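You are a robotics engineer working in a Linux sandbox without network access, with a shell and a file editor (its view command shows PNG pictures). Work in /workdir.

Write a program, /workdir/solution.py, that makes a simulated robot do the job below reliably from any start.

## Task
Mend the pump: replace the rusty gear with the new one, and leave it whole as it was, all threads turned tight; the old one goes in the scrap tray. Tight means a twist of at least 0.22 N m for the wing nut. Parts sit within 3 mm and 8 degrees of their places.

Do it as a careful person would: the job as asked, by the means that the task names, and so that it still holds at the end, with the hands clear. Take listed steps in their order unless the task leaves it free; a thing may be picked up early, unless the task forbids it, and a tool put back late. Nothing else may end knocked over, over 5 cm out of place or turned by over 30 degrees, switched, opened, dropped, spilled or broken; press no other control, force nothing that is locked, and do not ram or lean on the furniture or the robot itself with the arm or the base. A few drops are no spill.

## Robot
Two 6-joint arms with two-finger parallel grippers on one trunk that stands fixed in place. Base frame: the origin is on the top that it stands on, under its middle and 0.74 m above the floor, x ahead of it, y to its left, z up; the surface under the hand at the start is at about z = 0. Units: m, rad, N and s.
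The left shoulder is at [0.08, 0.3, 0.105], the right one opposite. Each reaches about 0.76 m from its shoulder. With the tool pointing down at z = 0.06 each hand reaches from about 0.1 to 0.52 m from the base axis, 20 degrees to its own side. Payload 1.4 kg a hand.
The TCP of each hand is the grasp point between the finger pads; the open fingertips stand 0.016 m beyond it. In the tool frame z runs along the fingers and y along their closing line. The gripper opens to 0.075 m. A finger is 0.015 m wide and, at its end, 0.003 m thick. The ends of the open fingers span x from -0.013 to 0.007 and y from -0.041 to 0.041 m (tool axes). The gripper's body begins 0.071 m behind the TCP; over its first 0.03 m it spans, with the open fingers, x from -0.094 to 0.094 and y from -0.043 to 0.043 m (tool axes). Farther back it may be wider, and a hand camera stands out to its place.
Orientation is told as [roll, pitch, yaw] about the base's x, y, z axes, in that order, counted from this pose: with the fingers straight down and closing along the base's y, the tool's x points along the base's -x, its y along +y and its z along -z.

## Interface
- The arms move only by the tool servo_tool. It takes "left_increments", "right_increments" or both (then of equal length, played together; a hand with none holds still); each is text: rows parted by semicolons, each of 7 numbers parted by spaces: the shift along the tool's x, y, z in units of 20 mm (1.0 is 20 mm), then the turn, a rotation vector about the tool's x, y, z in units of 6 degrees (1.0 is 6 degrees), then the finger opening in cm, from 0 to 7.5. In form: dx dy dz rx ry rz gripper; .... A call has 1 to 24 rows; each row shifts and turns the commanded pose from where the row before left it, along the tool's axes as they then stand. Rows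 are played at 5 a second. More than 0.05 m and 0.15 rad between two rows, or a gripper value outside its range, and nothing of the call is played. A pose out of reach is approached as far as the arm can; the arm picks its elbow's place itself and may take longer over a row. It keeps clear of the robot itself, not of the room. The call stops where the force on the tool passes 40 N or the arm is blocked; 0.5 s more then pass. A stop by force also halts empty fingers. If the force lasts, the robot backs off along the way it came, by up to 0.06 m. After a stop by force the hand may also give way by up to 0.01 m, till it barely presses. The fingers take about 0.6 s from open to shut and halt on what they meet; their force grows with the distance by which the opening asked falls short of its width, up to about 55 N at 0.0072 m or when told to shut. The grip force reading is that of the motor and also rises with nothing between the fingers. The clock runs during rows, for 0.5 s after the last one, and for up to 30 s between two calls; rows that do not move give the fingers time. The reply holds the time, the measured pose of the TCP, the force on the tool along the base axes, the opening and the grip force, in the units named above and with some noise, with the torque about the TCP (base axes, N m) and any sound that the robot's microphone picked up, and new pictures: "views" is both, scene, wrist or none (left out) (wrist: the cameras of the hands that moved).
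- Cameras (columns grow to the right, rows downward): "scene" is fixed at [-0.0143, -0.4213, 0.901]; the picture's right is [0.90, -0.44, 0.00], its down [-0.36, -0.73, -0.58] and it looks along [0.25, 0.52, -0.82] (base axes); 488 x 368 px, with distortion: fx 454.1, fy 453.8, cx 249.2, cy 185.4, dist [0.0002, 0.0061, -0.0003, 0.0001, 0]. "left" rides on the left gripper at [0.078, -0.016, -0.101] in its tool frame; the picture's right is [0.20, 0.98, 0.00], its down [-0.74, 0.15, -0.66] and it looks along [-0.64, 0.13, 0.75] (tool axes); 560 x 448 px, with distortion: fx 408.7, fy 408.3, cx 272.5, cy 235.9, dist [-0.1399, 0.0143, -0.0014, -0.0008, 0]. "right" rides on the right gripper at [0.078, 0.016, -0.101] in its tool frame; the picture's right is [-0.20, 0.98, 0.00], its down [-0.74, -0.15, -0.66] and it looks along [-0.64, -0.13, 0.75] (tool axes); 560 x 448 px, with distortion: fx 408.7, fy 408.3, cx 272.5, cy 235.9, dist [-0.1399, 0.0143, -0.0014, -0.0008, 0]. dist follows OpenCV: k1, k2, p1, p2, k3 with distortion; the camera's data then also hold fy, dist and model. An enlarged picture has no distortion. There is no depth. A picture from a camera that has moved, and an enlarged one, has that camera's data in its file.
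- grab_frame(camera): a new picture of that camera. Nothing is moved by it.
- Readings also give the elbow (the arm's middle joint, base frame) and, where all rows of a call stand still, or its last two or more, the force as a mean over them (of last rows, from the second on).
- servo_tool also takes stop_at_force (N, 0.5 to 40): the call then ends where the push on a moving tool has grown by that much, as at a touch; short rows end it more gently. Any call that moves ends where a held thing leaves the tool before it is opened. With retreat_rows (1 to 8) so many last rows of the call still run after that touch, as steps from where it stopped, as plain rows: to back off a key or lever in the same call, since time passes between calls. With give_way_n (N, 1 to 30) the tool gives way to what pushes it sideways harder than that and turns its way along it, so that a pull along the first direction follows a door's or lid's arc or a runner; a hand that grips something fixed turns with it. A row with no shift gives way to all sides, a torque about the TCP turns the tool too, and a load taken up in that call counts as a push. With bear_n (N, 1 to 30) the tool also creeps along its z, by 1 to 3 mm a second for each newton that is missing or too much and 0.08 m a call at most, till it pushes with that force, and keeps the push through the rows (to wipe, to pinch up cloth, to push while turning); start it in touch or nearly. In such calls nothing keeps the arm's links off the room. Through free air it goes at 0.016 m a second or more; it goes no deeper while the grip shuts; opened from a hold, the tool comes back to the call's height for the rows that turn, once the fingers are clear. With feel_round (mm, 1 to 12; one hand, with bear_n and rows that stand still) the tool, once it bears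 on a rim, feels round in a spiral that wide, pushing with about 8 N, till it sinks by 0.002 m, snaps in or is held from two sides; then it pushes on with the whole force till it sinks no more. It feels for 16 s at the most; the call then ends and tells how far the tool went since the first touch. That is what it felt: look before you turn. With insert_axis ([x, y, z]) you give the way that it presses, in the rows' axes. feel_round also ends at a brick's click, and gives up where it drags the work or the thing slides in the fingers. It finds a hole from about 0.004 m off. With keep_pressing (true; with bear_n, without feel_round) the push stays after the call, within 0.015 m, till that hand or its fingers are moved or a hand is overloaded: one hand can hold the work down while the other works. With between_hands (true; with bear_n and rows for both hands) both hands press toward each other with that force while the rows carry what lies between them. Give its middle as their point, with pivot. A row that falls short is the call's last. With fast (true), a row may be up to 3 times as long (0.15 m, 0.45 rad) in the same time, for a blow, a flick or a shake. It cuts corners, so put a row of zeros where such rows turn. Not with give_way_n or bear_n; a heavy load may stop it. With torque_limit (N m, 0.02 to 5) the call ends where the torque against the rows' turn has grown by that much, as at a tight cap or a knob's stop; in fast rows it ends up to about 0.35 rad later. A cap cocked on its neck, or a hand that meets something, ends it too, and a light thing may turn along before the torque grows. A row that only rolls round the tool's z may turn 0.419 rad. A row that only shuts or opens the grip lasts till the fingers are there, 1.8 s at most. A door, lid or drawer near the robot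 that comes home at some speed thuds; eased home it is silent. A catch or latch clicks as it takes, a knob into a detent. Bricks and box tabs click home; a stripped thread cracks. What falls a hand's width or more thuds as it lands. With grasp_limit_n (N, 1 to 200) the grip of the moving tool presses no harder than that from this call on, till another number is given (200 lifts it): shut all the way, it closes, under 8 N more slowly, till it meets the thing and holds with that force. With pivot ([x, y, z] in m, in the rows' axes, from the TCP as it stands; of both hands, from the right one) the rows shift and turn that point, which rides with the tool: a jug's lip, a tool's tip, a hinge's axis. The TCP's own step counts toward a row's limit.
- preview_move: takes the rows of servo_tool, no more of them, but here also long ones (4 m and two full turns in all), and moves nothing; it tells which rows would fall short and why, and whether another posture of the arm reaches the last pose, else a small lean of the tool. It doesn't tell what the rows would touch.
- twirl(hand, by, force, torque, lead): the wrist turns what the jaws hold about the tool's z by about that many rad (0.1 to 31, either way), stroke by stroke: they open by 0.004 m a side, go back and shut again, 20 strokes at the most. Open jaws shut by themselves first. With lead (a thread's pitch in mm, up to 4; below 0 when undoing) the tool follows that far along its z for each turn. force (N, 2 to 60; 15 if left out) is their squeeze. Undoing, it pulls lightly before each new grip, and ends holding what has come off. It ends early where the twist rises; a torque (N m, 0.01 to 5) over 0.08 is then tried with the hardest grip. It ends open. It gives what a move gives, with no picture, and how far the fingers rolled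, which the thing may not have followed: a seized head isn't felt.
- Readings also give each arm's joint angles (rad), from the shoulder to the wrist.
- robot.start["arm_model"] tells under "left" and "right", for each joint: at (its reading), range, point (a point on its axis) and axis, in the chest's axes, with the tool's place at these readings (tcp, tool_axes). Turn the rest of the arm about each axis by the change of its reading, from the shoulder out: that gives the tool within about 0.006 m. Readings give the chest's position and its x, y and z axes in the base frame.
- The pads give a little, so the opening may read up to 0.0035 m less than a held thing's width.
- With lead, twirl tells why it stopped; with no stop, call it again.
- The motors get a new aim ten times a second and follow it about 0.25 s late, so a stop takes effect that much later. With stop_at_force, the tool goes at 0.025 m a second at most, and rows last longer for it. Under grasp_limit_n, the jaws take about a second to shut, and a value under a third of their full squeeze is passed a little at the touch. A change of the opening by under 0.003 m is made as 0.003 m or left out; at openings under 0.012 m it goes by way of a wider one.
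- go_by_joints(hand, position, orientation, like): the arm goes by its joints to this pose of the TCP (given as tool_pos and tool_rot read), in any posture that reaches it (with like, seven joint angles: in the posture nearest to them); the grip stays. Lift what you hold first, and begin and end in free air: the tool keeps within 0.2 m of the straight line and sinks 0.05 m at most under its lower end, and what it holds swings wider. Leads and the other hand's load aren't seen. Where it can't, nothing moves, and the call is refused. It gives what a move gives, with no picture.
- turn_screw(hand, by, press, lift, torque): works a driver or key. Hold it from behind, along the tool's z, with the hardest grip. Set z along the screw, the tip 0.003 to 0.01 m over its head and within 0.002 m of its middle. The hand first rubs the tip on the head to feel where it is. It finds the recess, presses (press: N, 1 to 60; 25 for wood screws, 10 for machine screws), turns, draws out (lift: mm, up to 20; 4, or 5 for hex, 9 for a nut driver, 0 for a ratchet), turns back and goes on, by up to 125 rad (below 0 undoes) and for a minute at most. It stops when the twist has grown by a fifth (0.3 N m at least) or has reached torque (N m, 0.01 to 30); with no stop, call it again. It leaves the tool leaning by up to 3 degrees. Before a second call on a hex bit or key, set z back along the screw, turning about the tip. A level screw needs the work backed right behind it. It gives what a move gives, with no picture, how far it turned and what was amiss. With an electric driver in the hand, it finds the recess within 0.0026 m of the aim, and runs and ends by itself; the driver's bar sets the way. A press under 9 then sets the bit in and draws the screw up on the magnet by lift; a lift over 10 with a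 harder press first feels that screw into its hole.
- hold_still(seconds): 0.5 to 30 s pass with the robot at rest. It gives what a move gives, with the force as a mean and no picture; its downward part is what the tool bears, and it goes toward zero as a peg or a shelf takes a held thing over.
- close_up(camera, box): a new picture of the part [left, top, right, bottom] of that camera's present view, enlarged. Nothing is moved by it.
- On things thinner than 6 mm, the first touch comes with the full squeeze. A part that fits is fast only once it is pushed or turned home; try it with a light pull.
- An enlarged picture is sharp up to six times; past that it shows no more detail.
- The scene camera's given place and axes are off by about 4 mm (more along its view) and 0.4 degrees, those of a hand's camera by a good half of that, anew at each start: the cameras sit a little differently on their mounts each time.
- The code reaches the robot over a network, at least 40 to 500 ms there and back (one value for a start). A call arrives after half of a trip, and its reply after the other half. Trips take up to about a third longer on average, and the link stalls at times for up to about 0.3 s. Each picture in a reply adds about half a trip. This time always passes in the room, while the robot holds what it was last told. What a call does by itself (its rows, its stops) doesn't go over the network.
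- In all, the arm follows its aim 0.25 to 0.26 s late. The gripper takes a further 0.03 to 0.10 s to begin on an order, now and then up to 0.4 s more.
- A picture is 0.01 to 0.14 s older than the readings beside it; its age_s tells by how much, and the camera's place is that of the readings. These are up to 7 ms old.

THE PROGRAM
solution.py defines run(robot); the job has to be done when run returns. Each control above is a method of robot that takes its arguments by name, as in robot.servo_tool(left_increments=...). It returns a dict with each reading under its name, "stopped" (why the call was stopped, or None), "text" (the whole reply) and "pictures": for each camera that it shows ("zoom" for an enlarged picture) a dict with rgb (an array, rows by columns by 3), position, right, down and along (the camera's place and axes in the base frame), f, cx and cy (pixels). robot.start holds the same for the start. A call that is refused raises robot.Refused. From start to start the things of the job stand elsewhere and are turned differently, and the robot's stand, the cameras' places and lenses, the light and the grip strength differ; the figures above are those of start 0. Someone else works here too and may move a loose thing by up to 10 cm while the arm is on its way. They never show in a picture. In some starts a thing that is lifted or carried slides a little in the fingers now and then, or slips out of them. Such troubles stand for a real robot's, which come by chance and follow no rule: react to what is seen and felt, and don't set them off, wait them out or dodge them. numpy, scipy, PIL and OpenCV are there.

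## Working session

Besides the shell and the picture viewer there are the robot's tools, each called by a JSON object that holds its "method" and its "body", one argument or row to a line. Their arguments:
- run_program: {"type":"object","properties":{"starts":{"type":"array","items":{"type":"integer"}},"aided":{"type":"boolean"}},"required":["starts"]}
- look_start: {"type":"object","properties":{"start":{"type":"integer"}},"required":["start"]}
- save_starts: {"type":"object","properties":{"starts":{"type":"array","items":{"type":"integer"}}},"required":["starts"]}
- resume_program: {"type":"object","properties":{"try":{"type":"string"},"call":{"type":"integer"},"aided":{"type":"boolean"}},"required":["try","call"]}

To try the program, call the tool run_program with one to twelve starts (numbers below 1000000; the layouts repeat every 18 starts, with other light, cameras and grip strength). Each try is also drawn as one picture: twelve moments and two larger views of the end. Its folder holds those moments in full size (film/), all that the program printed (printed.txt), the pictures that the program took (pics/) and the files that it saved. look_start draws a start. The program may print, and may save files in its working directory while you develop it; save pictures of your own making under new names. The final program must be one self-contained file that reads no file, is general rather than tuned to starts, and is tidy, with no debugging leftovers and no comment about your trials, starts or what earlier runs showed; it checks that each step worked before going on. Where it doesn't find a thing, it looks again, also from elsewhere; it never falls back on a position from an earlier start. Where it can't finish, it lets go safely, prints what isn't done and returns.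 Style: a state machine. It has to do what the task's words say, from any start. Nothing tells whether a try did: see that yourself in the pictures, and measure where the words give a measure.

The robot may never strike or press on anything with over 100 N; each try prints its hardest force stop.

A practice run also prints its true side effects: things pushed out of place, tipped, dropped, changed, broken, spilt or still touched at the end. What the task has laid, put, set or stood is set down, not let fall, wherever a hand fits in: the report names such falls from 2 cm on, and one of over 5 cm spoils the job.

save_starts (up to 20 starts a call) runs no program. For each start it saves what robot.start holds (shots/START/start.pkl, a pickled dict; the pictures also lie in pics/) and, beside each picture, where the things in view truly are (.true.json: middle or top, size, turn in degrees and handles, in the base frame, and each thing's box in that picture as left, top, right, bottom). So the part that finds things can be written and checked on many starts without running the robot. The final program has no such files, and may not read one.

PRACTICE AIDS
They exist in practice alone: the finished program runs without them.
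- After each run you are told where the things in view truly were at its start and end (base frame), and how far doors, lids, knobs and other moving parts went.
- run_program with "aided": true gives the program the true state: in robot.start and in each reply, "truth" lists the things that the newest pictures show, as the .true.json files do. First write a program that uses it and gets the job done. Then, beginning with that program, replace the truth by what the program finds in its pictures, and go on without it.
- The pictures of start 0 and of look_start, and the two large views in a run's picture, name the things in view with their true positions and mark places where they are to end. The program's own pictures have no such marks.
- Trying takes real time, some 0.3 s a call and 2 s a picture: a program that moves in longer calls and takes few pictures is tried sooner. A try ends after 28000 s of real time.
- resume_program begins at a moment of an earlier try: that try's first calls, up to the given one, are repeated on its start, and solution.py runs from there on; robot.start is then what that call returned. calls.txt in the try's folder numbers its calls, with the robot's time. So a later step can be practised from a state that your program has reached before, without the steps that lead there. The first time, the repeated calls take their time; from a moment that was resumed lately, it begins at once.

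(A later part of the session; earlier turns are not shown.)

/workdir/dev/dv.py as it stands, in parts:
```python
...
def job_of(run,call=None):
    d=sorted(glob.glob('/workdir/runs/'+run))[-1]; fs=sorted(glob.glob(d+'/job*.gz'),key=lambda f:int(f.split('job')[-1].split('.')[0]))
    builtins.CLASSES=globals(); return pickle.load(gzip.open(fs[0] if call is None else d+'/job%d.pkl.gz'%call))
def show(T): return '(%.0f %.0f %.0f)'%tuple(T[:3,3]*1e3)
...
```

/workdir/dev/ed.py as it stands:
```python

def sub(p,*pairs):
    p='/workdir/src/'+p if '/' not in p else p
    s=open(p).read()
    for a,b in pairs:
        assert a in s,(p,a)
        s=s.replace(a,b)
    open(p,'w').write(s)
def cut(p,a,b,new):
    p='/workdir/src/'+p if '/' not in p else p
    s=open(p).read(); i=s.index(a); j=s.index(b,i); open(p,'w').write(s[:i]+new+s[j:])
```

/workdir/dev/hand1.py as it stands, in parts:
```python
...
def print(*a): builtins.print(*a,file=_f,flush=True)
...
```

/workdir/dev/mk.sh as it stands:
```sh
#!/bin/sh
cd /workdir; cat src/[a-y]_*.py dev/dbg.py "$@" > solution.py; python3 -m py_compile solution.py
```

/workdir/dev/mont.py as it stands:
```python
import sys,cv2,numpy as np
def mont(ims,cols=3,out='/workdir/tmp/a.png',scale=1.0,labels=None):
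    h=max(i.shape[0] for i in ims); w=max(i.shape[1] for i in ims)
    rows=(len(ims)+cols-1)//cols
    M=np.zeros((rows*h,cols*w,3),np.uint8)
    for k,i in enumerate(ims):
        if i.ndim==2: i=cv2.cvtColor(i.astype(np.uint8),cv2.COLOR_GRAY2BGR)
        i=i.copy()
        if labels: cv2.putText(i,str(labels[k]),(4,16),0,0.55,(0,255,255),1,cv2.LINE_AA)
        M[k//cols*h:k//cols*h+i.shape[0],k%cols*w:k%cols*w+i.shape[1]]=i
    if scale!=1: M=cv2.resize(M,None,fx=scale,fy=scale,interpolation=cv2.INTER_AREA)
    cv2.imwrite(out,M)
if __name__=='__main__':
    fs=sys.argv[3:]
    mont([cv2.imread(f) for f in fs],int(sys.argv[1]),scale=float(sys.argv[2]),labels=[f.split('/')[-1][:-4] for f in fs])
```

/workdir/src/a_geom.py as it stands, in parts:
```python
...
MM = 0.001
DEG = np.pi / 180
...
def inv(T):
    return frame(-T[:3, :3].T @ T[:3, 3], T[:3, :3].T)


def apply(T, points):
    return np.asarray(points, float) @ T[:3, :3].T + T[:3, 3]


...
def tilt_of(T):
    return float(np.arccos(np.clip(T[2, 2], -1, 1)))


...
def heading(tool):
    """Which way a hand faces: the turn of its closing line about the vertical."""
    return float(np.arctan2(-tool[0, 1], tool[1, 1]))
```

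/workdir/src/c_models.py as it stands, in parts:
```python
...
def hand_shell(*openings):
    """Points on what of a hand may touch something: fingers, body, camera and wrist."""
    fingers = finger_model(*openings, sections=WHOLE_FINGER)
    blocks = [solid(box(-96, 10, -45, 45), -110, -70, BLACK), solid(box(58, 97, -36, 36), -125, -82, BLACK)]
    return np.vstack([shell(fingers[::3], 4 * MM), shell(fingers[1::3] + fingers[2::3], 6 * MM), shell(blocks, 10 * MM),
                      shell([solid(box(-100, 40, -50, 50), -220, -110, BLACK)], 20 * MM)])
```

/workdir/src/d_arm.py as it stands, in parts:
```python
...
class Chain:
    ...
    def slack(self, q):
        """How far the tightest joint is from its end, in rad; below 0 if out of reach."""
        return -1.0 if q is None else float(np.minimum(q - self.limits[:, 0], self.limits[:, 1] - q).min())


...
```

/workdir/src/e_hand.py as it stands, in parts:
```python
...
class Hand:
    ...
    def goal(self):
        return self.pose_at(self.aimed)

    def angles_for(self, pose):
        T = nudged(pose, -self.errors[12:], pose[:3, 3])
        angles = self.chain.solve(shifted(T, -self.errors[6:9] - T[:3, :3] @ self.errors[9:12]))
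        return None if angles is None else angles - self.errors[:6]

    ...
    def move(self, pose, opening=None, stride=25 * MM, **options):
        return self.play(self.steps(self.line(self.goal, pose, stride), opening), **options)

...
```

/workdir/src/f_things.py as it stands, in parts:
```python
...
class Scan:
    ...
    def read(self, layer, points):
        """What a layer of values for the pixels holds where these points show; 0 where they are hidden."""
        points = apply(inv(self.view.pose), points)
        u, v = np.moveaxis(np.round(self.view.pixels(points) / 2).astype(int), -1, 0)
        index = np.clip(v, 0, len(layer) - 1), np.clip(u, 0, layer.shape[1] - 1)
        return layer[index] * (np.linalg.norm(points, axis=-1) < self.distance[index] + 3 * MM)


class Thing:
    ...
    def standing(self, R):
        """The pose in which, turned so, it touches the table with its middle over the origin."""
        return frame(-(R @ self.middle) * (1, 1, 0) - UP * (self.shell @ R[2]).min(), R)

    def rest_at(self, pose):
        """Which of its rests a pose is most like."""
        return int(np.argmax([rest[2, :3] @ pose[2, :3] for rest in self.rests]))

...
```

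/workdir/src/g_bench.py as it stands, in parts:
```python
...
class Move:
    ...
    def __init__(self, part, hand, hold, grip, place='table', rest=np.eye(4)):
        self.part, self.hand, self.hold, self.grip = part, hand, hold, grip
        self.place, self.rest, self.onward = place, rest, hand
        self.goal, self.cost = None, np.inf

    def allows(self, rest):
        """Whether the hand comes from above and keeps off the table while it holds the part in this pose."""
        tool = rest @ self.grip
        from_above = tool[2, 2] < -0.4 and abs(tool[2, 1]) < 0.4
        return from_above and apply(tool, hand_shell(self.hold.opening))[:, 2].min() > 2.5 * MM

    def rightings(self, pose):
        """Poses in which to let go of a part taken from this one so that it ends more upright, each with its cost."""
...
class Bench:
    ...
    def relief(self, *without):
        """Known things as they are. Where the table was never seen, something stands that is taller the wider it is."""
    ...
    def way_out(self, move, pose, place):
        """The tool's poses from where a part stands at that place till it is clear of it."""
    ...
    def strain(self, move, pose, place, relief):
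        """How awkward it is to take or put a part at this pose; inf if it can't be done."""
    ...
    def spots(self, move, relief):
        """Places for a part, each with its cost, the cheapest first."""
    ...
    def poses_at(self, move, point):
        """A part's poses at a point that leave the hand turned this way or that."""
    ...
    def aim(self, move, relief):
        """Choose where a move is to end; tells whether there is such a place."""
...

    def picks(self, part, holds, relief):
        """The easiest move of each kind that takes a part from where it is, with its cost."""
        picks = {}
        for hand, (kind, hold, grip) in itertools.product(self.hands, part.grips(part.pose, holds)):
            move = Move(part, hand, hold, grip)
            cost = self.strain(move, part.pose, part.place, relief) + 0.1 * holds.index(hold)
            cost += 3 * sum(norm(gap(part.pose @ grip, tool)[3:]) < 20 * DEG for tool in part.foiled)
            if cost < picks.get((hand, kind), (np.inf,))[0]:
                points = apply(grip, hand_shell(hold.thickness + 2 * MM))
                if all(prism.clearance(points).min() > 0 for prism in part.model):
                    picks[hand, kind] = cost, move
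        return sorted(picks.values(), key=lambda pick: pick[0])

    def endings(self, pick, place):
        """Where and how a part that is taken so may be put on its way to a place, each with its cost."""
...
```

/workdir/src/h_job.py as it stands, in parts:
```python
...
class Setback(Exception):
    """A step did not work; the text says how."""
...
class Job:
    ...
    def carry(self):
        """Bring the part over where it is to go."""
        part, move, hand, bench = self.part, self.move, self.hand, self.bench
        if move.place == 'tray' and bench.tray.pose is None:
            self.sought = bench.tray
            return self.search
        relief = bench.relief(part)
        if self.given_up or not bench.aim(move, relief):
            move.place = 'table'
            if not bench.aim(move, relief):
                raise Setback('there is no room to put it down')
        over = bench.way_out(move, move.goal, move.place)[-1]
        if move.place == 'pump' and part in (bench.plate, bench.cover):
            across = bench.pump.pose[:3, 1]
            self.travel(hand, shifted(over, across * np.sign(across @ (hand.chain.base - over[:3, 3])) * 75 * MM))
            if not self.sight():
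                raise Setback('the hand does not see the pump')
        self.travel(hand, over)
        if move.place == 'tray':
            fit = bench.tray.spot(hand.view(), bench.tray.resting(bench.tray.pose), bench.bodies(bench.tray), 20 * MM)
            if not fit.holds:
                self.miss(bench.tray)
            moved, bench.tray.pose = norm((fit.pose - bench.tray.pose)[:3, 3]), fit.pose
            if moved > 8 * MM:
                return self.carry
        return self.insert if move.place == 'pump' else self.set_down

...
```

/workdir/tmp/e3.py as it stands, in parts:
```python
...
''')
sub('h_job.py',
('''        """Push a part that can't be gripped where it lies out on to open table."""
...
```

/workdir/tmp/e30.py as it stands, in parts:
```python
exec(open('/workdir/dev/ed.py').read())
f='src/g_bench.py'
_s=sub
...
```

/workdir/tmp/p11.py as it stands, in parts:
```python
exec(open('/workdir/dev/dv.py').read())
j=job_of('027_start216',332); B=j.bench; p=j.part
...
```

```bash
cd /workdir; ls runs/029_start304/*.gz; n=$(grep -n "WEIGH wing nut" runs/029_start304/log.txt | head -1 | cut -d: -f1); sed -n "$((n-25)),$((n+90))p" runs/029_start304/log.txt | cut -c1-180; echo; tail -22 runs/029_start304/log.txt | cut -c1-180
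```

```text
runs/029_start304/job271.pkl.gz
runs/029_start304/job352.pkl.gz
runs/029_start304/job366.pkl.gz
runs/029_start304/job380.pkl.gz
runs/029_start304/job381.pkl.gz
runs/029_start304/job382.pkl.gz
runs/029_start304/job383.pkl.gz
runs/029_start304/job384.pkl.gz
runs/029_start304/job385.pkl.gz
runs/029_start304/job386.pkl.gz
runs/029_start304/job387.pkl.gz
runs/029_start304/job388.pkl.gz
runs/029_start304/job389.pkl.gz
runs/029_start304/job390.pkl.gz
runs/029_start304/job391.pkl.gz
runs/029_start304/job392.pkl.gz
runs/029_start304/job393.pkl.gz
 #339 l t773 n13 [330.1 40.1 102.8] y-79.8 t0.3 lag[-0.2 -0.4 -0.6] F[-0.1 0.6 0.2] Tz0.02 w20.8/15 {'stop': 6.0} @12 force
 #340 l t775 n4 [329.9 40.5 102.9] y-79.8 t0.6 lag[-0.4 -0.0 -0.6] F[-2.0 2.1 -1.2] Tz0.01 w20.8/15 {'stop': 10.0} @4 force
RELEASE washer pump 
 #341 l t776 n2 [330.4 40.1 103.0] y-79.8 t0.7 lag[0.2 -0.3 -0.6] F[-2.4 1.8 -0.9] Tz0.00 w39.8/40  
 #342 l t777 n4 [330.9 39.5 128.2] y-79.9 t0.7 lag[0.6 -1.0 -0.4] F[1.1 -1.0 1.1] Tz0.00 w39.8/40  
    sight True 0.61/333 [0.4 0.4 -0.5 0.2 -0.3 -0.0]
    onpump washer 0.75/129 [0.0 0.1 0.3 -0.0 -0.0 14.5]
CHOOSE washer pump 
APPROACH wing nut pump 
 #343 l t783 n22 [340.3 252.7 100.5] y-30.7 t0.4 lag[1.0 0.4 -2.6] F[-0.5 -1.1 1.0] Tz0.03 w47.6/48  
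    spot wing nut 0.62/169 [0.9 -0.1 0.0 -0.0 -0.0 0.5]
 #344 l t785 n6 [360.5 240.8 45.0] y-30.5 t9.1 lag[1.0 -0.5 -3.6] F[2.2 -0.9 0.1] Tz-0.03 w47.6/48  
    spot wing nut 0.66/129 [0.3 -0.4 0.0 0.0 -0.0 -0.4]
TAKE wing nut pump 
 #345 l t786 n1 [360.0 240.4 47.8] y-30.6 t9.0 lag[0.2 -0.7 -0.7] F[-0.3 0.2 -0.7] Tz-0.01 w47.6/48  
 #346 l t789 n13 [359.2 240.1 18.2] y-30.6 t9.1 lag[-0.6 -1.0 -0.4] F[-0.2 -0.3 1.7] Tz-0.01 w47.6/48 {'stop': 8.0} 
    spot wing nut 0.68/134 [-0.2 -1.4 0.0 0.0 0.0 0.7]
 #348 l t790 n1 [359.0 239.7 17.5] y-30.3 t9.0 lag[-0.6 0.0 -1.0] F[-2.2 -0.5 0.0] Tz-0.03 w47.6/48  
 #349 l t791 n1 [359.3 239.7 18.0] y-30.1 t9.1 lag[-0.4 0.1 -0.5] F[0.4 0.3 -0.3] Tz-0.03 w47.6/48  
 #350 l t793 n2 [360.1 239.6 18.4] y-30.1 t9.1 lag[0.4 -0.1 -0.2] F[-1.7 0.5 -0.2] Tz0.01 w14.8/9  
LIFT wing nut pump 
 #351 l t795 n7 [360.5 239.2 42.9] y-30.1 t9.1 lag[0.5 -0.2 -0.5] F[0.2 -0.7 -2.1] Tz-0.01 w14.8/9  
    inhand 0.73/91 0.74/91 [-0.3 -0.1 0.2 0.0 0.1 0.5] 
CARRY wing nut pump 
 #352 l t798 n24 [336.4 218.2 125.9] y19.4 t6.4 lag[-0.2 2.2 4.5] F[2.4 0.7 0.2] Tz0.00 w8.6/9  @12 the held thing left the tool
WEIGH wing nut pump  it slipped out of the fingers
RECOVER wing nut pump 
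 #353 l t800 n2 [336.4 218.2 125.7] y19.4 t6.3 lag[-0.2 2.2 4.3] F[-0.7 0.0 1.0] Tz0.01 w47.6/48  
 #354 l t801 n4 [336.4 218.1 150.7] y19.4 t6.5 lag[-0.2 2.2 4.3] F[-2.7 1.6 -1.2] Tz-0.03 w47.6/48  
CHOOSE wing nut pump 
SEARCH wing nut pump 
 #355 l t804 n9 [298.2 232.0 182.9] y-16.1 t2.3 lag[0.7 2.1 4.2] F[1.1 -0.9 -1.1] Tz0.01 w0.0/0  
    sight True 0.64/651 [0.3 -0.5 0.6 -0.3 0.0 0.4]
 #356 l t806 n10 [305.7 197.1 184.6] y43.4 t2.1 lag[-0.3 1.6 5.6] F[1.3 -0.3 0.7] Tz0.02 w0.0/0  
    sight True 0.64/515 [-0.9 -1.3 0.4 -0.3 -0.1 -0.0]
 #357 l t811 n19 [324.9 258.5 183.5] y-76.0 t2.3 lag[0.9 3.2 4.6] F[0.4 0.3 -0.5] Tz0.01 w0.0/0  
    sight True 0.60/576 [-0.8 -0.9 0.6 -0.2 -0.4 0.1]
    seek wing nut [291.4 213.2 11.4] y-116.4 t62.0 T118 2.3s
CHOOSE wing nut pump 
SHOVE wing nut  
 #359 l t821 n25 [268.3 186.6 53.7] y29.1 t34.1 lag[-1.0 1.5 5.9] F[0.2 -0.6 1.5] Tz-0.01 w0.0/0  
    sight True 0.51/564 [-0.8 1.6 -0.3 0.1 0.2 0.1]
 #360 l t822 n1 [268.6 184.3 48.5] y29.9 t34.1 lag[-0.2 0.3 -0.0] F[1.2 1.0 1.6] Tz-0.02 w0.0/0  
 #361 l t825 n13 [268.0 183.8 17.5] y30.0 t34.2 lag[-0.8 -0.2 -1.0] F[-0.6 -0.4 0.5] Tz-0.06 w0.0/0 {'stop': 6.0} 
 #362 l t826 n1 [268.5 184.9 18.0] y30.3 t34.3 lag[-0.2 0.9 -0.5] F[-0.5 0.5 0.3] Tz0.05 w0.0/0  
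 #364 l t834 n37 [292.2 272.9 19.2] y30.3 t33.9 lag[0.1 2.1 0.7] F[1.2 -1.5 -0.7] Tz0.02 w0.0/0 {'stop': 9.0} 
 #365 l t835 n1 [290.3 260.4 18.9] y30.0 t34.1 lag[1.2 1.3 0.4] F[-1.8 1.2 -0.3] Tz-0.03 w0.0/0  
 #366 l t839 n15 [289.9 258.9 53.8] y30.0 t34.1 lag[0.9 -0.1 0.3] F[-0.9 0.4 -0.8] Tz-0.05 w0.0/0 {'stop': 10.0} 
WEIGH wing nut   it had to be pushed
RECOVER wing nut  
CHOOSE wing nut  
SEARCH wing nut  
 #367 l t842 n13 [275.6 303.2 178.5] y0.7 t2.4 lag[1.9 1.7 -0.2] F[-2.3 -1.0 -0.9] Tz0.05 w0.0/0  
    sight True 0.64/700 [0.5 -1.5 1.3 -0.5 -0.2 0.0]
 #368 l t845 n10 [293.4 272.9 180.0] y60.3 t2.2 lag[1.7 1.2 1.4] F[1.8 0.1 1.0] Tz0.00 w0.0/0  
    sight False 0.00/6 [0.0 0.0 0.0 0.0 0.0 0.0]
 #369 l t850 n19 [291.9 334.1 179.9] y-59.0 t2.3 lag[0.4 1.3 0.9] F[2.8 1.5 1.3] Tz0.03 w0.0/0  
    sight True 0.60/579 [0.3 -0.4 1.1 -0.5 -0.2 0.2]
    seek wing nut [284.1 265.8 15.1] y-95.9 t58.4 T122 2.4s
CHOOSE wing nut  
APPROACH wing nut table 
 #370 l t857 n12 [247.4 270.6 105.7] y-6.1 t0.3 lag[0.2 0.8 0.2] F[1.9 0.7 1.0] Tz-0.01 w49.7/50  
    spot wing nut 0.60/188 [-1.9 -1.4 0.0 1.3 3.5 -3.2]
 #371 l t859 n4 [271.4 267.4 52.9] y-8.9 t3.1 lag[1.9 1.0 1.2] F[0.4 0.0 0.9] Tz0.06 w49.7/50  
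    spot wing nut 0.53/141 [-1.3 -0.5 0.0 0.0 0.0 0.1]
TAKE wing nut table 
 #372 l t860 n1 [268.2 266.4 51.8] y-8.9 t3.8 lag[-0.1 0.5 -0.0] F[-2.3 -0.1 0.0] Tz0.02 w49.7/50  
 #373 l t863 n12 [267.5 265.6 21.5] y-9.2 t4.0 lag[-0.7 -0.2 -0.3] F[-0.4 1.1 0.7] Tz-0.01 w49.7/50 {'stop': 8.0} 
    spot wing nut 0.48/139 [-1.1 -1.4 0.0 -0.0 -0.0 -0.7]
 #375 l t864 n1 [266.8 264.3 21.5] y-9.7 t3.9 lag[-0.4 -0.3 -0.3] F[2.2 0.9 0.0] Tz0.01 w49.7/50  
 #376 l t865 n5 [266.8 263.5 14.9] y-9.8 t3.7 lag[-0.4 -1.1 -1.3] F[-0.6 -0.3 1.7] Tz0.01 w49.4/50 {'stop': 4.0} @5 force
 #377 l t866 n3 [266.6 263.9 15.0] y-9.7 t3.8 lag[-0.6 -0.7 -1.3] F[-0.5 -0.8 2.5] Tz0.00 w49.4/50 {'stop': 8.0} @3 force
 #378 l t867 n1 [266.9 263.9 14.6] y-9.7 t3.8 lag[-0.3 -0.7 0.3] F[1.3 0.3 6.7] Tz-0.03 w49.4/50  
 #379 l t868 n2 [267.2 265.6 14.4] y-9.6 t3.7 lag[0.0 1.1 0.2] F[2.4 -1.3 7.0] Tz-0.04 w37.2/30  
LIFT wing nut table 
 #380 l t870 n7 [267.1 264.6 36.3] y-9.7 t3.6 lag[0.1 -0.1 -3.0] F[0.6 -0.3 -2.3] Tz-0.01 w37.2/30  
    inhand 0.56/129 0.58/124 [-0.2 -0.3 0.1 11.2 0.1 6.9] 
CARRY wing nut table 
WEIGH wing nut table  there is no room to put it down
RECOVER wing nut table 
 #381 l t873 n6 [267.6 264.7 49.9] y-9.7 t3.8 lag[0.6 0.0 -2.5] F[-0.4 -0.3 -1.8] Tz-0.05 w37.2/30 {'stop': 10.0} 
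CARRY wing nut table 
WEIGH wing nut table  there is no room to put it down
RECOVER wing nut table 
 #382 l t875 n2 [268.1 265.0 53.2] y-9.6 t3.7 lag[1.1 0.4 -2.2] F[0.8 0.1 -2.6] Tz0.02 w37.2/30 {'stop': 10.0} 
CARRY wing nut table 
WEIGH wing nut table  there is no room to put it down
RECOVER wing nut table 
 #383 l t876 n2 [268.0 265.0 56.6] y-9.6 t3.6 lag[1.0 0.5 -1.8] F[-2.2 0.3 -1.0] Tz0.02 w37.2/30 {'stop': 10.0} 
CARRY wing nut table 
WEIGH wing nut table  there is no room to put it down
RECOVER wing nut table 
 #384 l t878 n2 [267.9 265.4 58.8] y-9.5 t3.7 lag[0.9 0.9 -2.6] F[0.4 -0.2 -0.5] Tz0.04 w37.2/30 {'stop': 10.0} 
CARRY wing nut table 
WEIGH wing nut table  there is no room to put it down
RECOVER wing nut table 
 #385 l t880 n2 [267.9 265.0 61.8] y-9.6 t3.7 lag[0.9 0.5 -2.6] F[0.4 0.2 -1.7] Tz0.00 w37.2/30 {'stop': 10.0} 
CARRY wing nut table 
WEIGH wing nut table  there is no room to put it down
RECOVER wing nut table 
 #386 l t881 n2 [267.5 265.1 65.0] y-9.6 t3.8 lag[0.5 0.7 -2.4] F[-0.2 0.2 -1.3] Tz-0.01 w37.2/30 {'stop': 10.0} 
CARRY wing nut table 
WEIGH wing nut table  there is no room to put it down
RECOVER wing nut table 
 #387 l t883 n2 [267.8 264.7 67.5] y-9.6 t3.7 lag[0.8 0.2 -2.9] F[0.2 -1.1 -1.5] Tz0.00 w37.2/30 {'stop': 10.0} 
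CARRY wing nut table 
WEIGH wing nut table  there is no room to put it down
RECOVER wing nut table 
 #388 l t885 n2 [267.9 264.9 70.9] y-9.6 t3.7 lag[0.9 0.4 -2.5] F[-1.4 0.0 -1.6] Tz0.02 w37.2/30 {'stop': 10.0} 
CARRY wing nut table 
WEIGH wing nut table  there is no room to put it down
RECOVER wing nut table 
 #389 l t886 n2 [267.9 265.0 73.6] y-9.6 t3.7 lag[0.9 0.6 -2.8] F[0.2 0.1 -1.9] Tz-0.02 w37.2/30 {'stop': 10.0} 
CARRY wing nut table 
WEIGH wing nut table  there is no room to put it down
RECOVER wing nut table 

 #390 l t888 n2 [268.4 264.8 77.2] y-9.6 t3.7 lag[1.4 0.4 -2.2] F[-0.3 0.4 -2.2] Tz0.00 w37.2/30 {'stop': 10.0} 
CARRY wing nut table 
WEIGH wing nut table  there is no room to put it down
RECOVER wing nut table 
 #391 l t889 n2 [268.4 264.4 79.6] y-9.7 t3.7 lag[1.4 0.0 -2.8] F[0.1 0.4 -1.3] Tz-0.03 w37.2/30 {'stop': 10.0} 
CARRY wing nut table 
WEIGH wing nut table  there is no room to put it down
RECOVER wing nut table 
 #392 l t891 n2 [269.1 264.7 82.8] y-9.6 t3.7 lag[2.1 0.4 -2.6] F[0.1 0.2 -1.7] Tz0.02 w37.2/30 {'stop': 10.0} 
CARRY wing nut table 
WEIGH wing nut table  there is no room to put it down
RECOVER wing nut table 
 #393 l t892 n2 [268.5 264.8 86.2] y-9.7 t3.7 lag[1.5 0.5 -2.2] F[0.4 1.0 -2.0] Tz0.01 w37.2/30 {'stop': 10.0} 
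CARRY wing nut table 
WEIGH wing nut table  there is no room to put it down
ABANDON wing nut table 
 #395 l t900 n37 [268.6 264.6 14.6] y-9.6 t3.7 lag[1.6 0.3 -1.3] F[0.3 0.5 1.9] Tz0.01 w37.2/30 {'stop': 4.0} @8 force
 #396 l t901 n8 [268.6 264.7 14.5] y-9.6 t3.7 lag[1.6 0.4 -1.3] F[-1.5 -0.8 2.7] Tz-0.01 w37.2/30 {'stop': 8.0} @3 force
 #397 l t902 n2 [268.8 263.6 14.6] y-9.7 t3.6 lag[1.8 -0.7 -1.1] F[0.9 -0.4 2.6] Tz-0.03 w50.2/50  
 #398 l t905 n12 [268.3 263.8 107.6] y-9.7 t3.7 lag[1.4 -0.5 -3.1] F[0.0 -0.1 -0.9] Tz-0.03 w50.2/50  
REPORT wing nut table 
cpu 105.928127008
```

```bash
cd /workdir; n=$(grep -n "WEIGH" runs/029_start306/log.txt | head -1 | cut -d: -f1); sed -n "$((n-14)),$((n+40))p" runs/029_start306/log.txt | cut -c1-180; ls runs/029_start306/*.gz
```

```text
    spot scrap tray 0.66/122 [-0.9 0.8 -4.3 -0.4 0.7 0.4]
SET_DOWN rusty gear tray 
    inhand 0.53/246 0.53/247 [-0.5 -0.1 0.4 0.4 -0.2 0.8] 
 #200 r t569 n1 [368.0 -177.4 89.6] y21.8 t24.5 lag[1.4 -0.2 0.9] F[0.4 0.0 -0.6] Tz-0.03 w10.8/5  
 #201 r t572 n15 [368.8 -177.0 65.4] y21.8 t24.5 lag[2.2 0.2 1.3] F[-1.0 -0.9 1.0] Tz-0.05 w11.2/5 {'stop': 4.0} @12 force
 #202 r t574 n5 [370.2 -175.9 65.3] y21.8 t25.0 lag[3.6 1.3 1.2] F[-3.3 -2.2 -1.8] Tz0.03 w11.2/5 {'stop': 8.0} @3 force
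RELEASE rusty gear tray 
 #203 r t574 n1 [369.9 -176.2 65.7] y21.8 t24.9 lag[3.2 1.0 0.4] F[-1.1 -0.3 -3.0] Tz0.02 w11.2/5  
 #204 r t576 n2 [370.3 -175.6 65.8] y21.8 t24.9 lag[3.7 1.6 0.5] F[0.1 -0.4 -0.2] Tz0.01 w22.0/22  
 #205 r t577 n4 [371.0 -175.4 92.8] y21.9 t25.1 lag[4.4 1.8 0.3] F[1.0 -1.3 -1.5] Tz0.03 w22.0/22  
    spot rusty gear 0.50/323 [-1.6 -0.5 0.0 -0.0 0.0 -0.5]
CHOOSE rusty gear tray 
APPROACH new gear pump 
 #206 r t584 n22 [201.3 -388.7 178.6] y-31.9 t4.0 lag[3.6 1.5 0.4] F[-0.2 -0.7 -1.2] Tz-0.01 w0.0/0  
WEIGH new gear pump  the hand has no clear way
RECOVER new gear pump 
 #207 l t588 n2 [197.0 375.6 176.0] y27.3 t8.5 lag[-2.6 -3.0 -3.5] F[-0.6 0.3 -0.3] Tz0.02 w22.0/22  
 #208 l t589 n4 [196.3 375.3 201.1] y27.2 t15.4 lag[-2.3 -2.6 -3.2] F[1.1 0.8 0.3] Tz-0.01 w22.0/22  
CHOOSE new gear pump 
APPROACH new gear pump 
 #210 l t598 n34 [39.1 -141.4 139.3] y-4.9 t7.1 lag[-3.7 -1.1 -7.9] F[-0.1 3.2 -2.4] Tz-0.05 w22.0/22  
    spot new gear 0.47/248 [-4.3 0.7 0.0 -0.0 -0.0 0.2]
 #211 l t603 n13 [55.9 -154.6 86.9] y-5.0 t12.1 lag[-3.5 -1.6 -6.8] F[0.2 4.1 -0.1] Tz-0.03 w22.0/22  
    spot new gear 0.48/206 [1.2 0.7 0.0 0.0 -0.0 0.3]
TAKE new gear pump 
 #212 l t604 n1 [59.3 -152.7 89.7] y-4.7 t12.1 lag[-1.3 -0.4 -4.0] F[-0.7 0.5 -1.7] Tz0.08 w22.0/22  
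 #213 l t605 n1 [61.3 -152.8 94.7] y-4.8 t12.1 lag[0.7 -0.4 1.0] F[-0.9 1.8 -1.5] Tz0.03 w22.0/22  
 #214 l t608 n12 [62.8 -151.8 66.0] y-4.8 t12.1 lag[2.3 0.5 2.3] F[-1.0 -3.0 0.5] Tz0.07 w22.0/22 {'stop': 8.0} 
 #215 l t609 n1 [61.3 -152.8 64.7] y-4.9 t12.1 lag[0.8 -0.5 1.0] F[0.9 -0.8 1.9] Tz0.03 w22.0/22  
    spot new gear 0.44/179 [0.2 -0.1 0.0 0.0 -0.0 0.1]
 #217 l t610 n1 [60.6 -152.4 63.9] y-5.1 t12.2 lag[-0.2 0.0 0.2] F[0.2 3.0 -0.3] Tz0.00 w22.0/22  
 #218 l t612 n2 [60.7 -152.7 64.0] y-5.1 t12.1 lag[-0.0 -0.3 0.3] F[0.6 -3.2 3.1] Tz0.00 w10.8/5  
LIFT new gear pump 
 #219 l t614 n7 [60.0 -152.5 88.2] y-5.2 t12.2 lag[-0.8 -0.0 -0.8] F[0.9 4.5 -2.5] Tz-0.02 w10.8/5  
    inhand 0.43/141 0.44/141 [-0.3 0.2 -0.5 0.1 -0.1 0.7] 
CARRY new gear pump 
 #221 l t627 n45 [234.8 98.0 133.2] y-71.9 t11.8 lag[-0.9 0.5 3.7] F[-0.4 -0.7 -0.1] Tz0.05 w10.8/5  
INSERT new gear pump 
    sight True 0.51/563 [-0.5 -0.2 -0.5 -0.0 -0.1 0.0]
    inhand 0.36/147 0.40/157 [0.1 0.1 -0.3 0.0 -0.0 -0.0] 
 #222 l t629 n1 [236.7 96.7 106.9] y-71.9 t11.9 lag[0.9 -0.6 0.2] F[-1.0 1.4 -0.2] Tz0.04 w10.8/5  
 #223 l t630 n1 [235.6 97.1 106.0] y-72.3 t11.9 lag[-0.0 -0.2 -0.6] F[2.1 -1.6 0.2] Tz0.02 w10.8/5  
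    sight True 0.49/650 [0.2 0.0 -0.3 0.0 -0.0 0.0]
    inhand 0.55/125 0.56/130 [0.3 0.1 -0.3 -0.0 -0.0 -0.2] 
 #225 l t632 n1 [235.7 97.0 106.1] y-72.3 t12.0 lag[-0.0 0.1 -0.3] F[1.4 -1.8 -0.1] Tz0.01 w10.8/5  
 #226 l t636 n13 [236.4 95.4 77.7] y-72.4 t12.6 lag[0.7 -1.5 2.2] F[-0.3 -0.1 0.5] Tz-0.03 w10.8/5 {'stop': 6.0} @13 force
 #227 l t637 n1 [236.0 95.3 77.7] y-72.4 t12.7 lag[0.3 -1.6 3.4] F[1.0 -2.4 4.0] Tz0.00 w10.8/5 {'stop': 10.0} 
RELEASE new gear pump 
 #228 l t638 n1 [236.6 95.7 78.4] y-72.4 t12.7 lag[0.9 -1.3 0.7] F[-0.5 -1.3 -3.4] Tz-0.01 w10.8/5  
 #229 l t639 n2 [236.7 95.7 80.0] y-72.4 t12.7 lag[1.0 -1.3 2.3] F[-1.6 1.1 -1.3] Tz0.01 w22.0/22  
 #230 l t640 n4 [236.1 96.0 108.9] y-72.6 t12.5 lag[0.4 -1.0 1.0] F[-0.6 0.2 -1.1] Tz0.03 w22.0/22  
    sight True 0.51/665 [0.0 0.2 -0.5 -0.0 -0.1 0.0]
    onpump new gear 0.63/179 [-0.1 -0.1 0.1 -0.1 -0.1 17.8]
CHOOSE new gear pump 
APPROACH wear plate pump 
runs/029_start306/job206.pkl.gz
```

View /workdir/runs/029_start304/film.png

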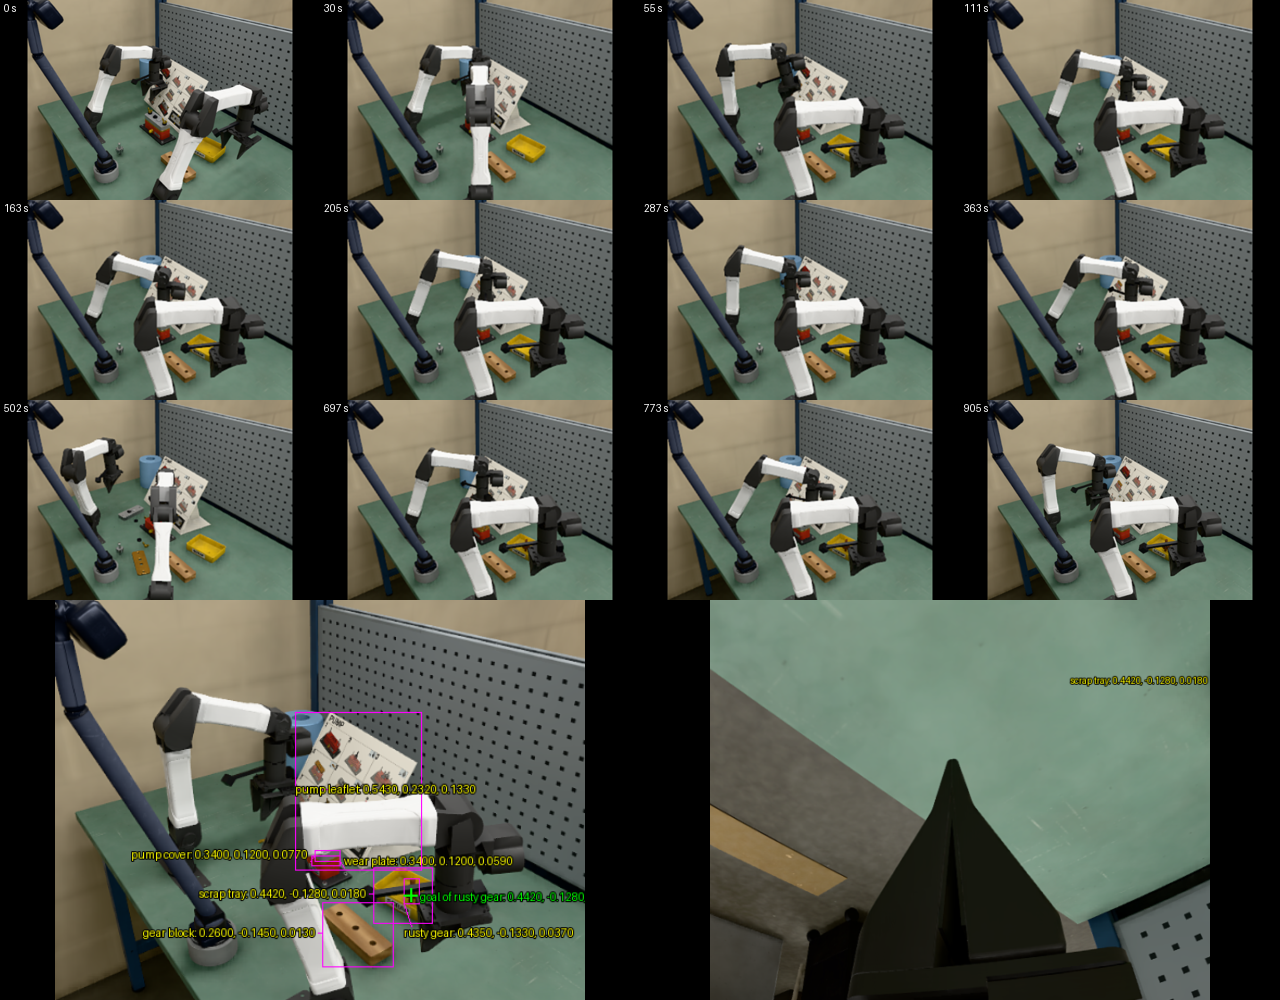

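```bash
cd /workdir; cat > tmp/p12.py <<'E'
exec(open('/workdir/dev/dv.py').read())
j=job_of('029_start304',380); B=j.bench; p=j.part; m=j.move; h=m.hand
print(p.holds.index(m.hold), 'rest tilt',tilt_of(m.rest)/DEG,p.rest_at(m.rest),'tool tilt',tilt_of(m.rest@m.grip)/DEG,(m.rest@m.grip)[2,:3], 'allows',m.allows(m.rest))
print('lowest',apply(m.rest@m.grip,hand_shell(m.hold.opening))[:,2].min()*1e3, apply(m.rest,p.shell)[:,2].min()*1e3)
print([(c,tilt_of(r)/DEG) for c,r in m.rightings(p.pose)], [(e[0],e[1],tilt_of(e[2])/DEG) for e in B.endings(m,'pump')])
rel=B.relief(p); print(B.aim(m,rel))
for cost,pt in B.spots(m,rel)[:3]:
  for pose in B.poses_at(m,pt):
    poses=B.way_out(m,pose,'table'); points=apply(poses[0],hand_shell(m.hold.thickness+7*MM,m.hold.opening)); a=h.angles_for(poses[0])
    print(pt,round(h.chain.slack(a),2),round(points[:,2].min()*1e3,1),B.strain(m,pose,'table',rel))
j=job_of('029_start306',206); B=j.bench; p=j.part; m=j.move; h=m.hand
print(h.side,show(p.pose),show(p.pose@m.grip),heading(p.pose@m.grip)/DEG,tilt_of(p.pose@m.grip)/DEG)
E
OMP_NUM_THREADS=1 python3 tmp/p12.py
```

```text
3 rest tilt 118.00000000005602 3 tool tilt 167.56040248217502 [ 0.0491  0.2097 -0.9765] allows False
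lowest -9.697031284727192 0.0
[] []
False
[0.28 0.26 0.  ] 0.38 -9.7 inf
[0.28 0.26 0.  ] 0.58 -9.7 inf
[0.28 0.26 0.  ] 0.74 -9.7 inf
[0.28 0.26 0.  ] 0.67 -9.7 inf
[0.28 0.26 0.  ] 0.57 -9.7 inf
[0.28 0.26 0.  ] 0.53 -9.7 inf
[0.28 0.26 0.  ] 0.48 -9.7 inf
[0.28 0.28 0.  ] 0.38 -9.7 inf
[0.28 0.28 0.  ] 0.58 -9.7 inf
[0.28 0.28 0.  ] 0.73 -9.7 inf
[0.28 0.28 0.  ] 0.67 -9.7 inf
[0.28 0.28 0.  ] 0.58 -9.7 inf
[0.28 0.28 0.  ] 0.53 -9.7 inf
[0.28 0.28 0.  ] 0.48 -9.7 inf
[0.3  0.26 0.  ] 0.37 -9.7 inf
[0.3  0.26 0.  ] 0.65 -9.7 inf
[0.3  0.26 0.  ] 0.79 -9.7 inf
[0.3  0.26 0.  ] 0.66 -9.7 inf
[0.3  0.26 0.  ] 0.56 -9.7 inf
[0.3  0.26 0.  ] 0.51 -9.7 inf
[0.3  0.26 0.  ] 0.46 -9.7 inf
left (66 -154 0) (69 -153 64) -169.87963079046892 163.99999999996797
```

```bash
cd /workdir; cat > tmp/e31.py <<'E'
exec(open('/workdir/dev/ed.py').read())
sub('g_bench.py',('''        self.place, self.rest, self.onward = place, rest, hand
''','''        self.place, self.rest, self.onward, self.attitude = place, rest, hand, rest @ grip
'''),('''    def picks(self, part, holds, relief):
''','''    def aim_aside(self, move, relief):
        """Choose a place on the table for a held part: as it was to rest, else with the hand as planned or as it is."""
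        move.place = 'table'
        for pose in (move.rest, move.attitude @ inv(move.grip), move.part.pose):
            move.rest = move.part.standing(pose[:3, :3])
            if self.aim(move, relief):
                return True
        return False

    def picks(self, part, holds, relief):
'''))
sub('h_job.py',('''        if self.given_up or not bench.aim(move, relief):
            move.place = 'table'
            if not bench.aim(move, relief):
                raise Setback('there is no room to put it down')
''','''        if (self.given_up or not bench.aim(move, relief)) and not bench.aim_aside(move, relief):
            raise Setback('there is no room to put it down')
'''))
E
python3 tmp/e31.py; cat > tmp/p13.py <<'E'
exec(open('/workdir/dev/dv.py').read())
j=job_of('029_start304',380); B=j.bench; p=j.part; m=j.move; h=m.hand
m.attitude=h.pose
rel=B.relief(p); t=time.time(); print(B.aim_aside(m,rel),show(m.goal),tilt_of(m.goal)/DEG,tilt_of(m.goal@m.grip)/DEG,m.cost,time.time()-t)
for p in B.parts: print(p.name,p.standing(np.eye(3))[:3,3]*1e3)
E
OMP_NUM_THREADS=1 python3 tmp/p13.py; grep -n "move.rest\|\.rest\b" src/g_bench.py src/h_job.py
```

```text
True (289 279 14) 117.96522272545234 176.35837014955305 5.406314311447852 0.524320125579834
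rusty gear [-0. -0. -0.]
new gear [-0. -0. -0.]
wear plate [-0. -0. -0.]
cover [-0. -0. -0.]
washer [ 0. -0. -1.]
washer [ 0. -0. -1.]
wing nut [-0.  -0.  -0.2]
wing nut [-0.  -0.  -0.2]
src/g_bench.py:24:        self.place, self.rest, self.onward, self.attitude = place, rest, hand, rest @ grip
src/g_bench.py:248:        facing = bearing - heading(move.rest @ move.grip)
src/g_bench.py:258:        return [frame(point, about_z(yaw)) @ move.rest for yaw in yaws]
src/g_bench.py:267:        if move.place == 'table' and part.rest_at(move.rest):
src/g_bench.py:269:                     for _, hold, grip in part.grips(move.rest, part.holds[1:5]) for hand in self.hands]
src/g_bench.py:271:                       for other in moves if other.allows(move.rest) for cost, _ in other.rightings(move.rest)]
src/g_bench.py:289:        for pose in (move.rest, move.attitude @ inv(move.grip), move.part.pose):
src/g_bench.py:290:            move.rest = move.part.standing(pose[:3, :3])
```

```bash
cd /workdir; for d in runs/0*_start*; do n=$(grep -c "slipped" $d/printed.txt 2>/dev/null); [ "$n" -gt 0 ] 2>/dev/null && echo -n "$(basename $d):$n "; done; echo; ./dev/mk.sh; python3 tmp/unused.py; awk 'length>120' src/*.py; OMP_NUM_THREADS=1 timeout 500 python3 tmp/pl3.py 0 2 2>&1 | tail -30
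```

```text
016_start78:2 016_start79:2 016_start80:2 016_start87:3 017_start102:1 019_start133:1 020_start134:1 020_start135:3 020_start136:1 020_start137:4 020_start138:2 020_start139:3 020_start140:1 020_start141:3 020_start142:1 020_start143:3 020_start144:2 020_start146:4 021_start152:2 022_start162:8 022_start163:8 022_start165:8 022_start166:1 022_start167:9 022_start168:1 022_start169:9 022_start171:7 022_start173:8 022_start175:10 023_start203:2 024_start208:3 024_start215:1 024_start216:1 027_start216:1 028_start216:1 029_start304:2 029_start307:3 
never loaded ['_', '__len__']
model_at {'pose'}
2299 [(120, 0), (125, 0), (130, 0), (135, 0), (140, 0)]
0 32s route 26s max 10.2 rows 874 
2 26s route 17s max 1.4 rows 855 new g>pu* | new g>pu*
```

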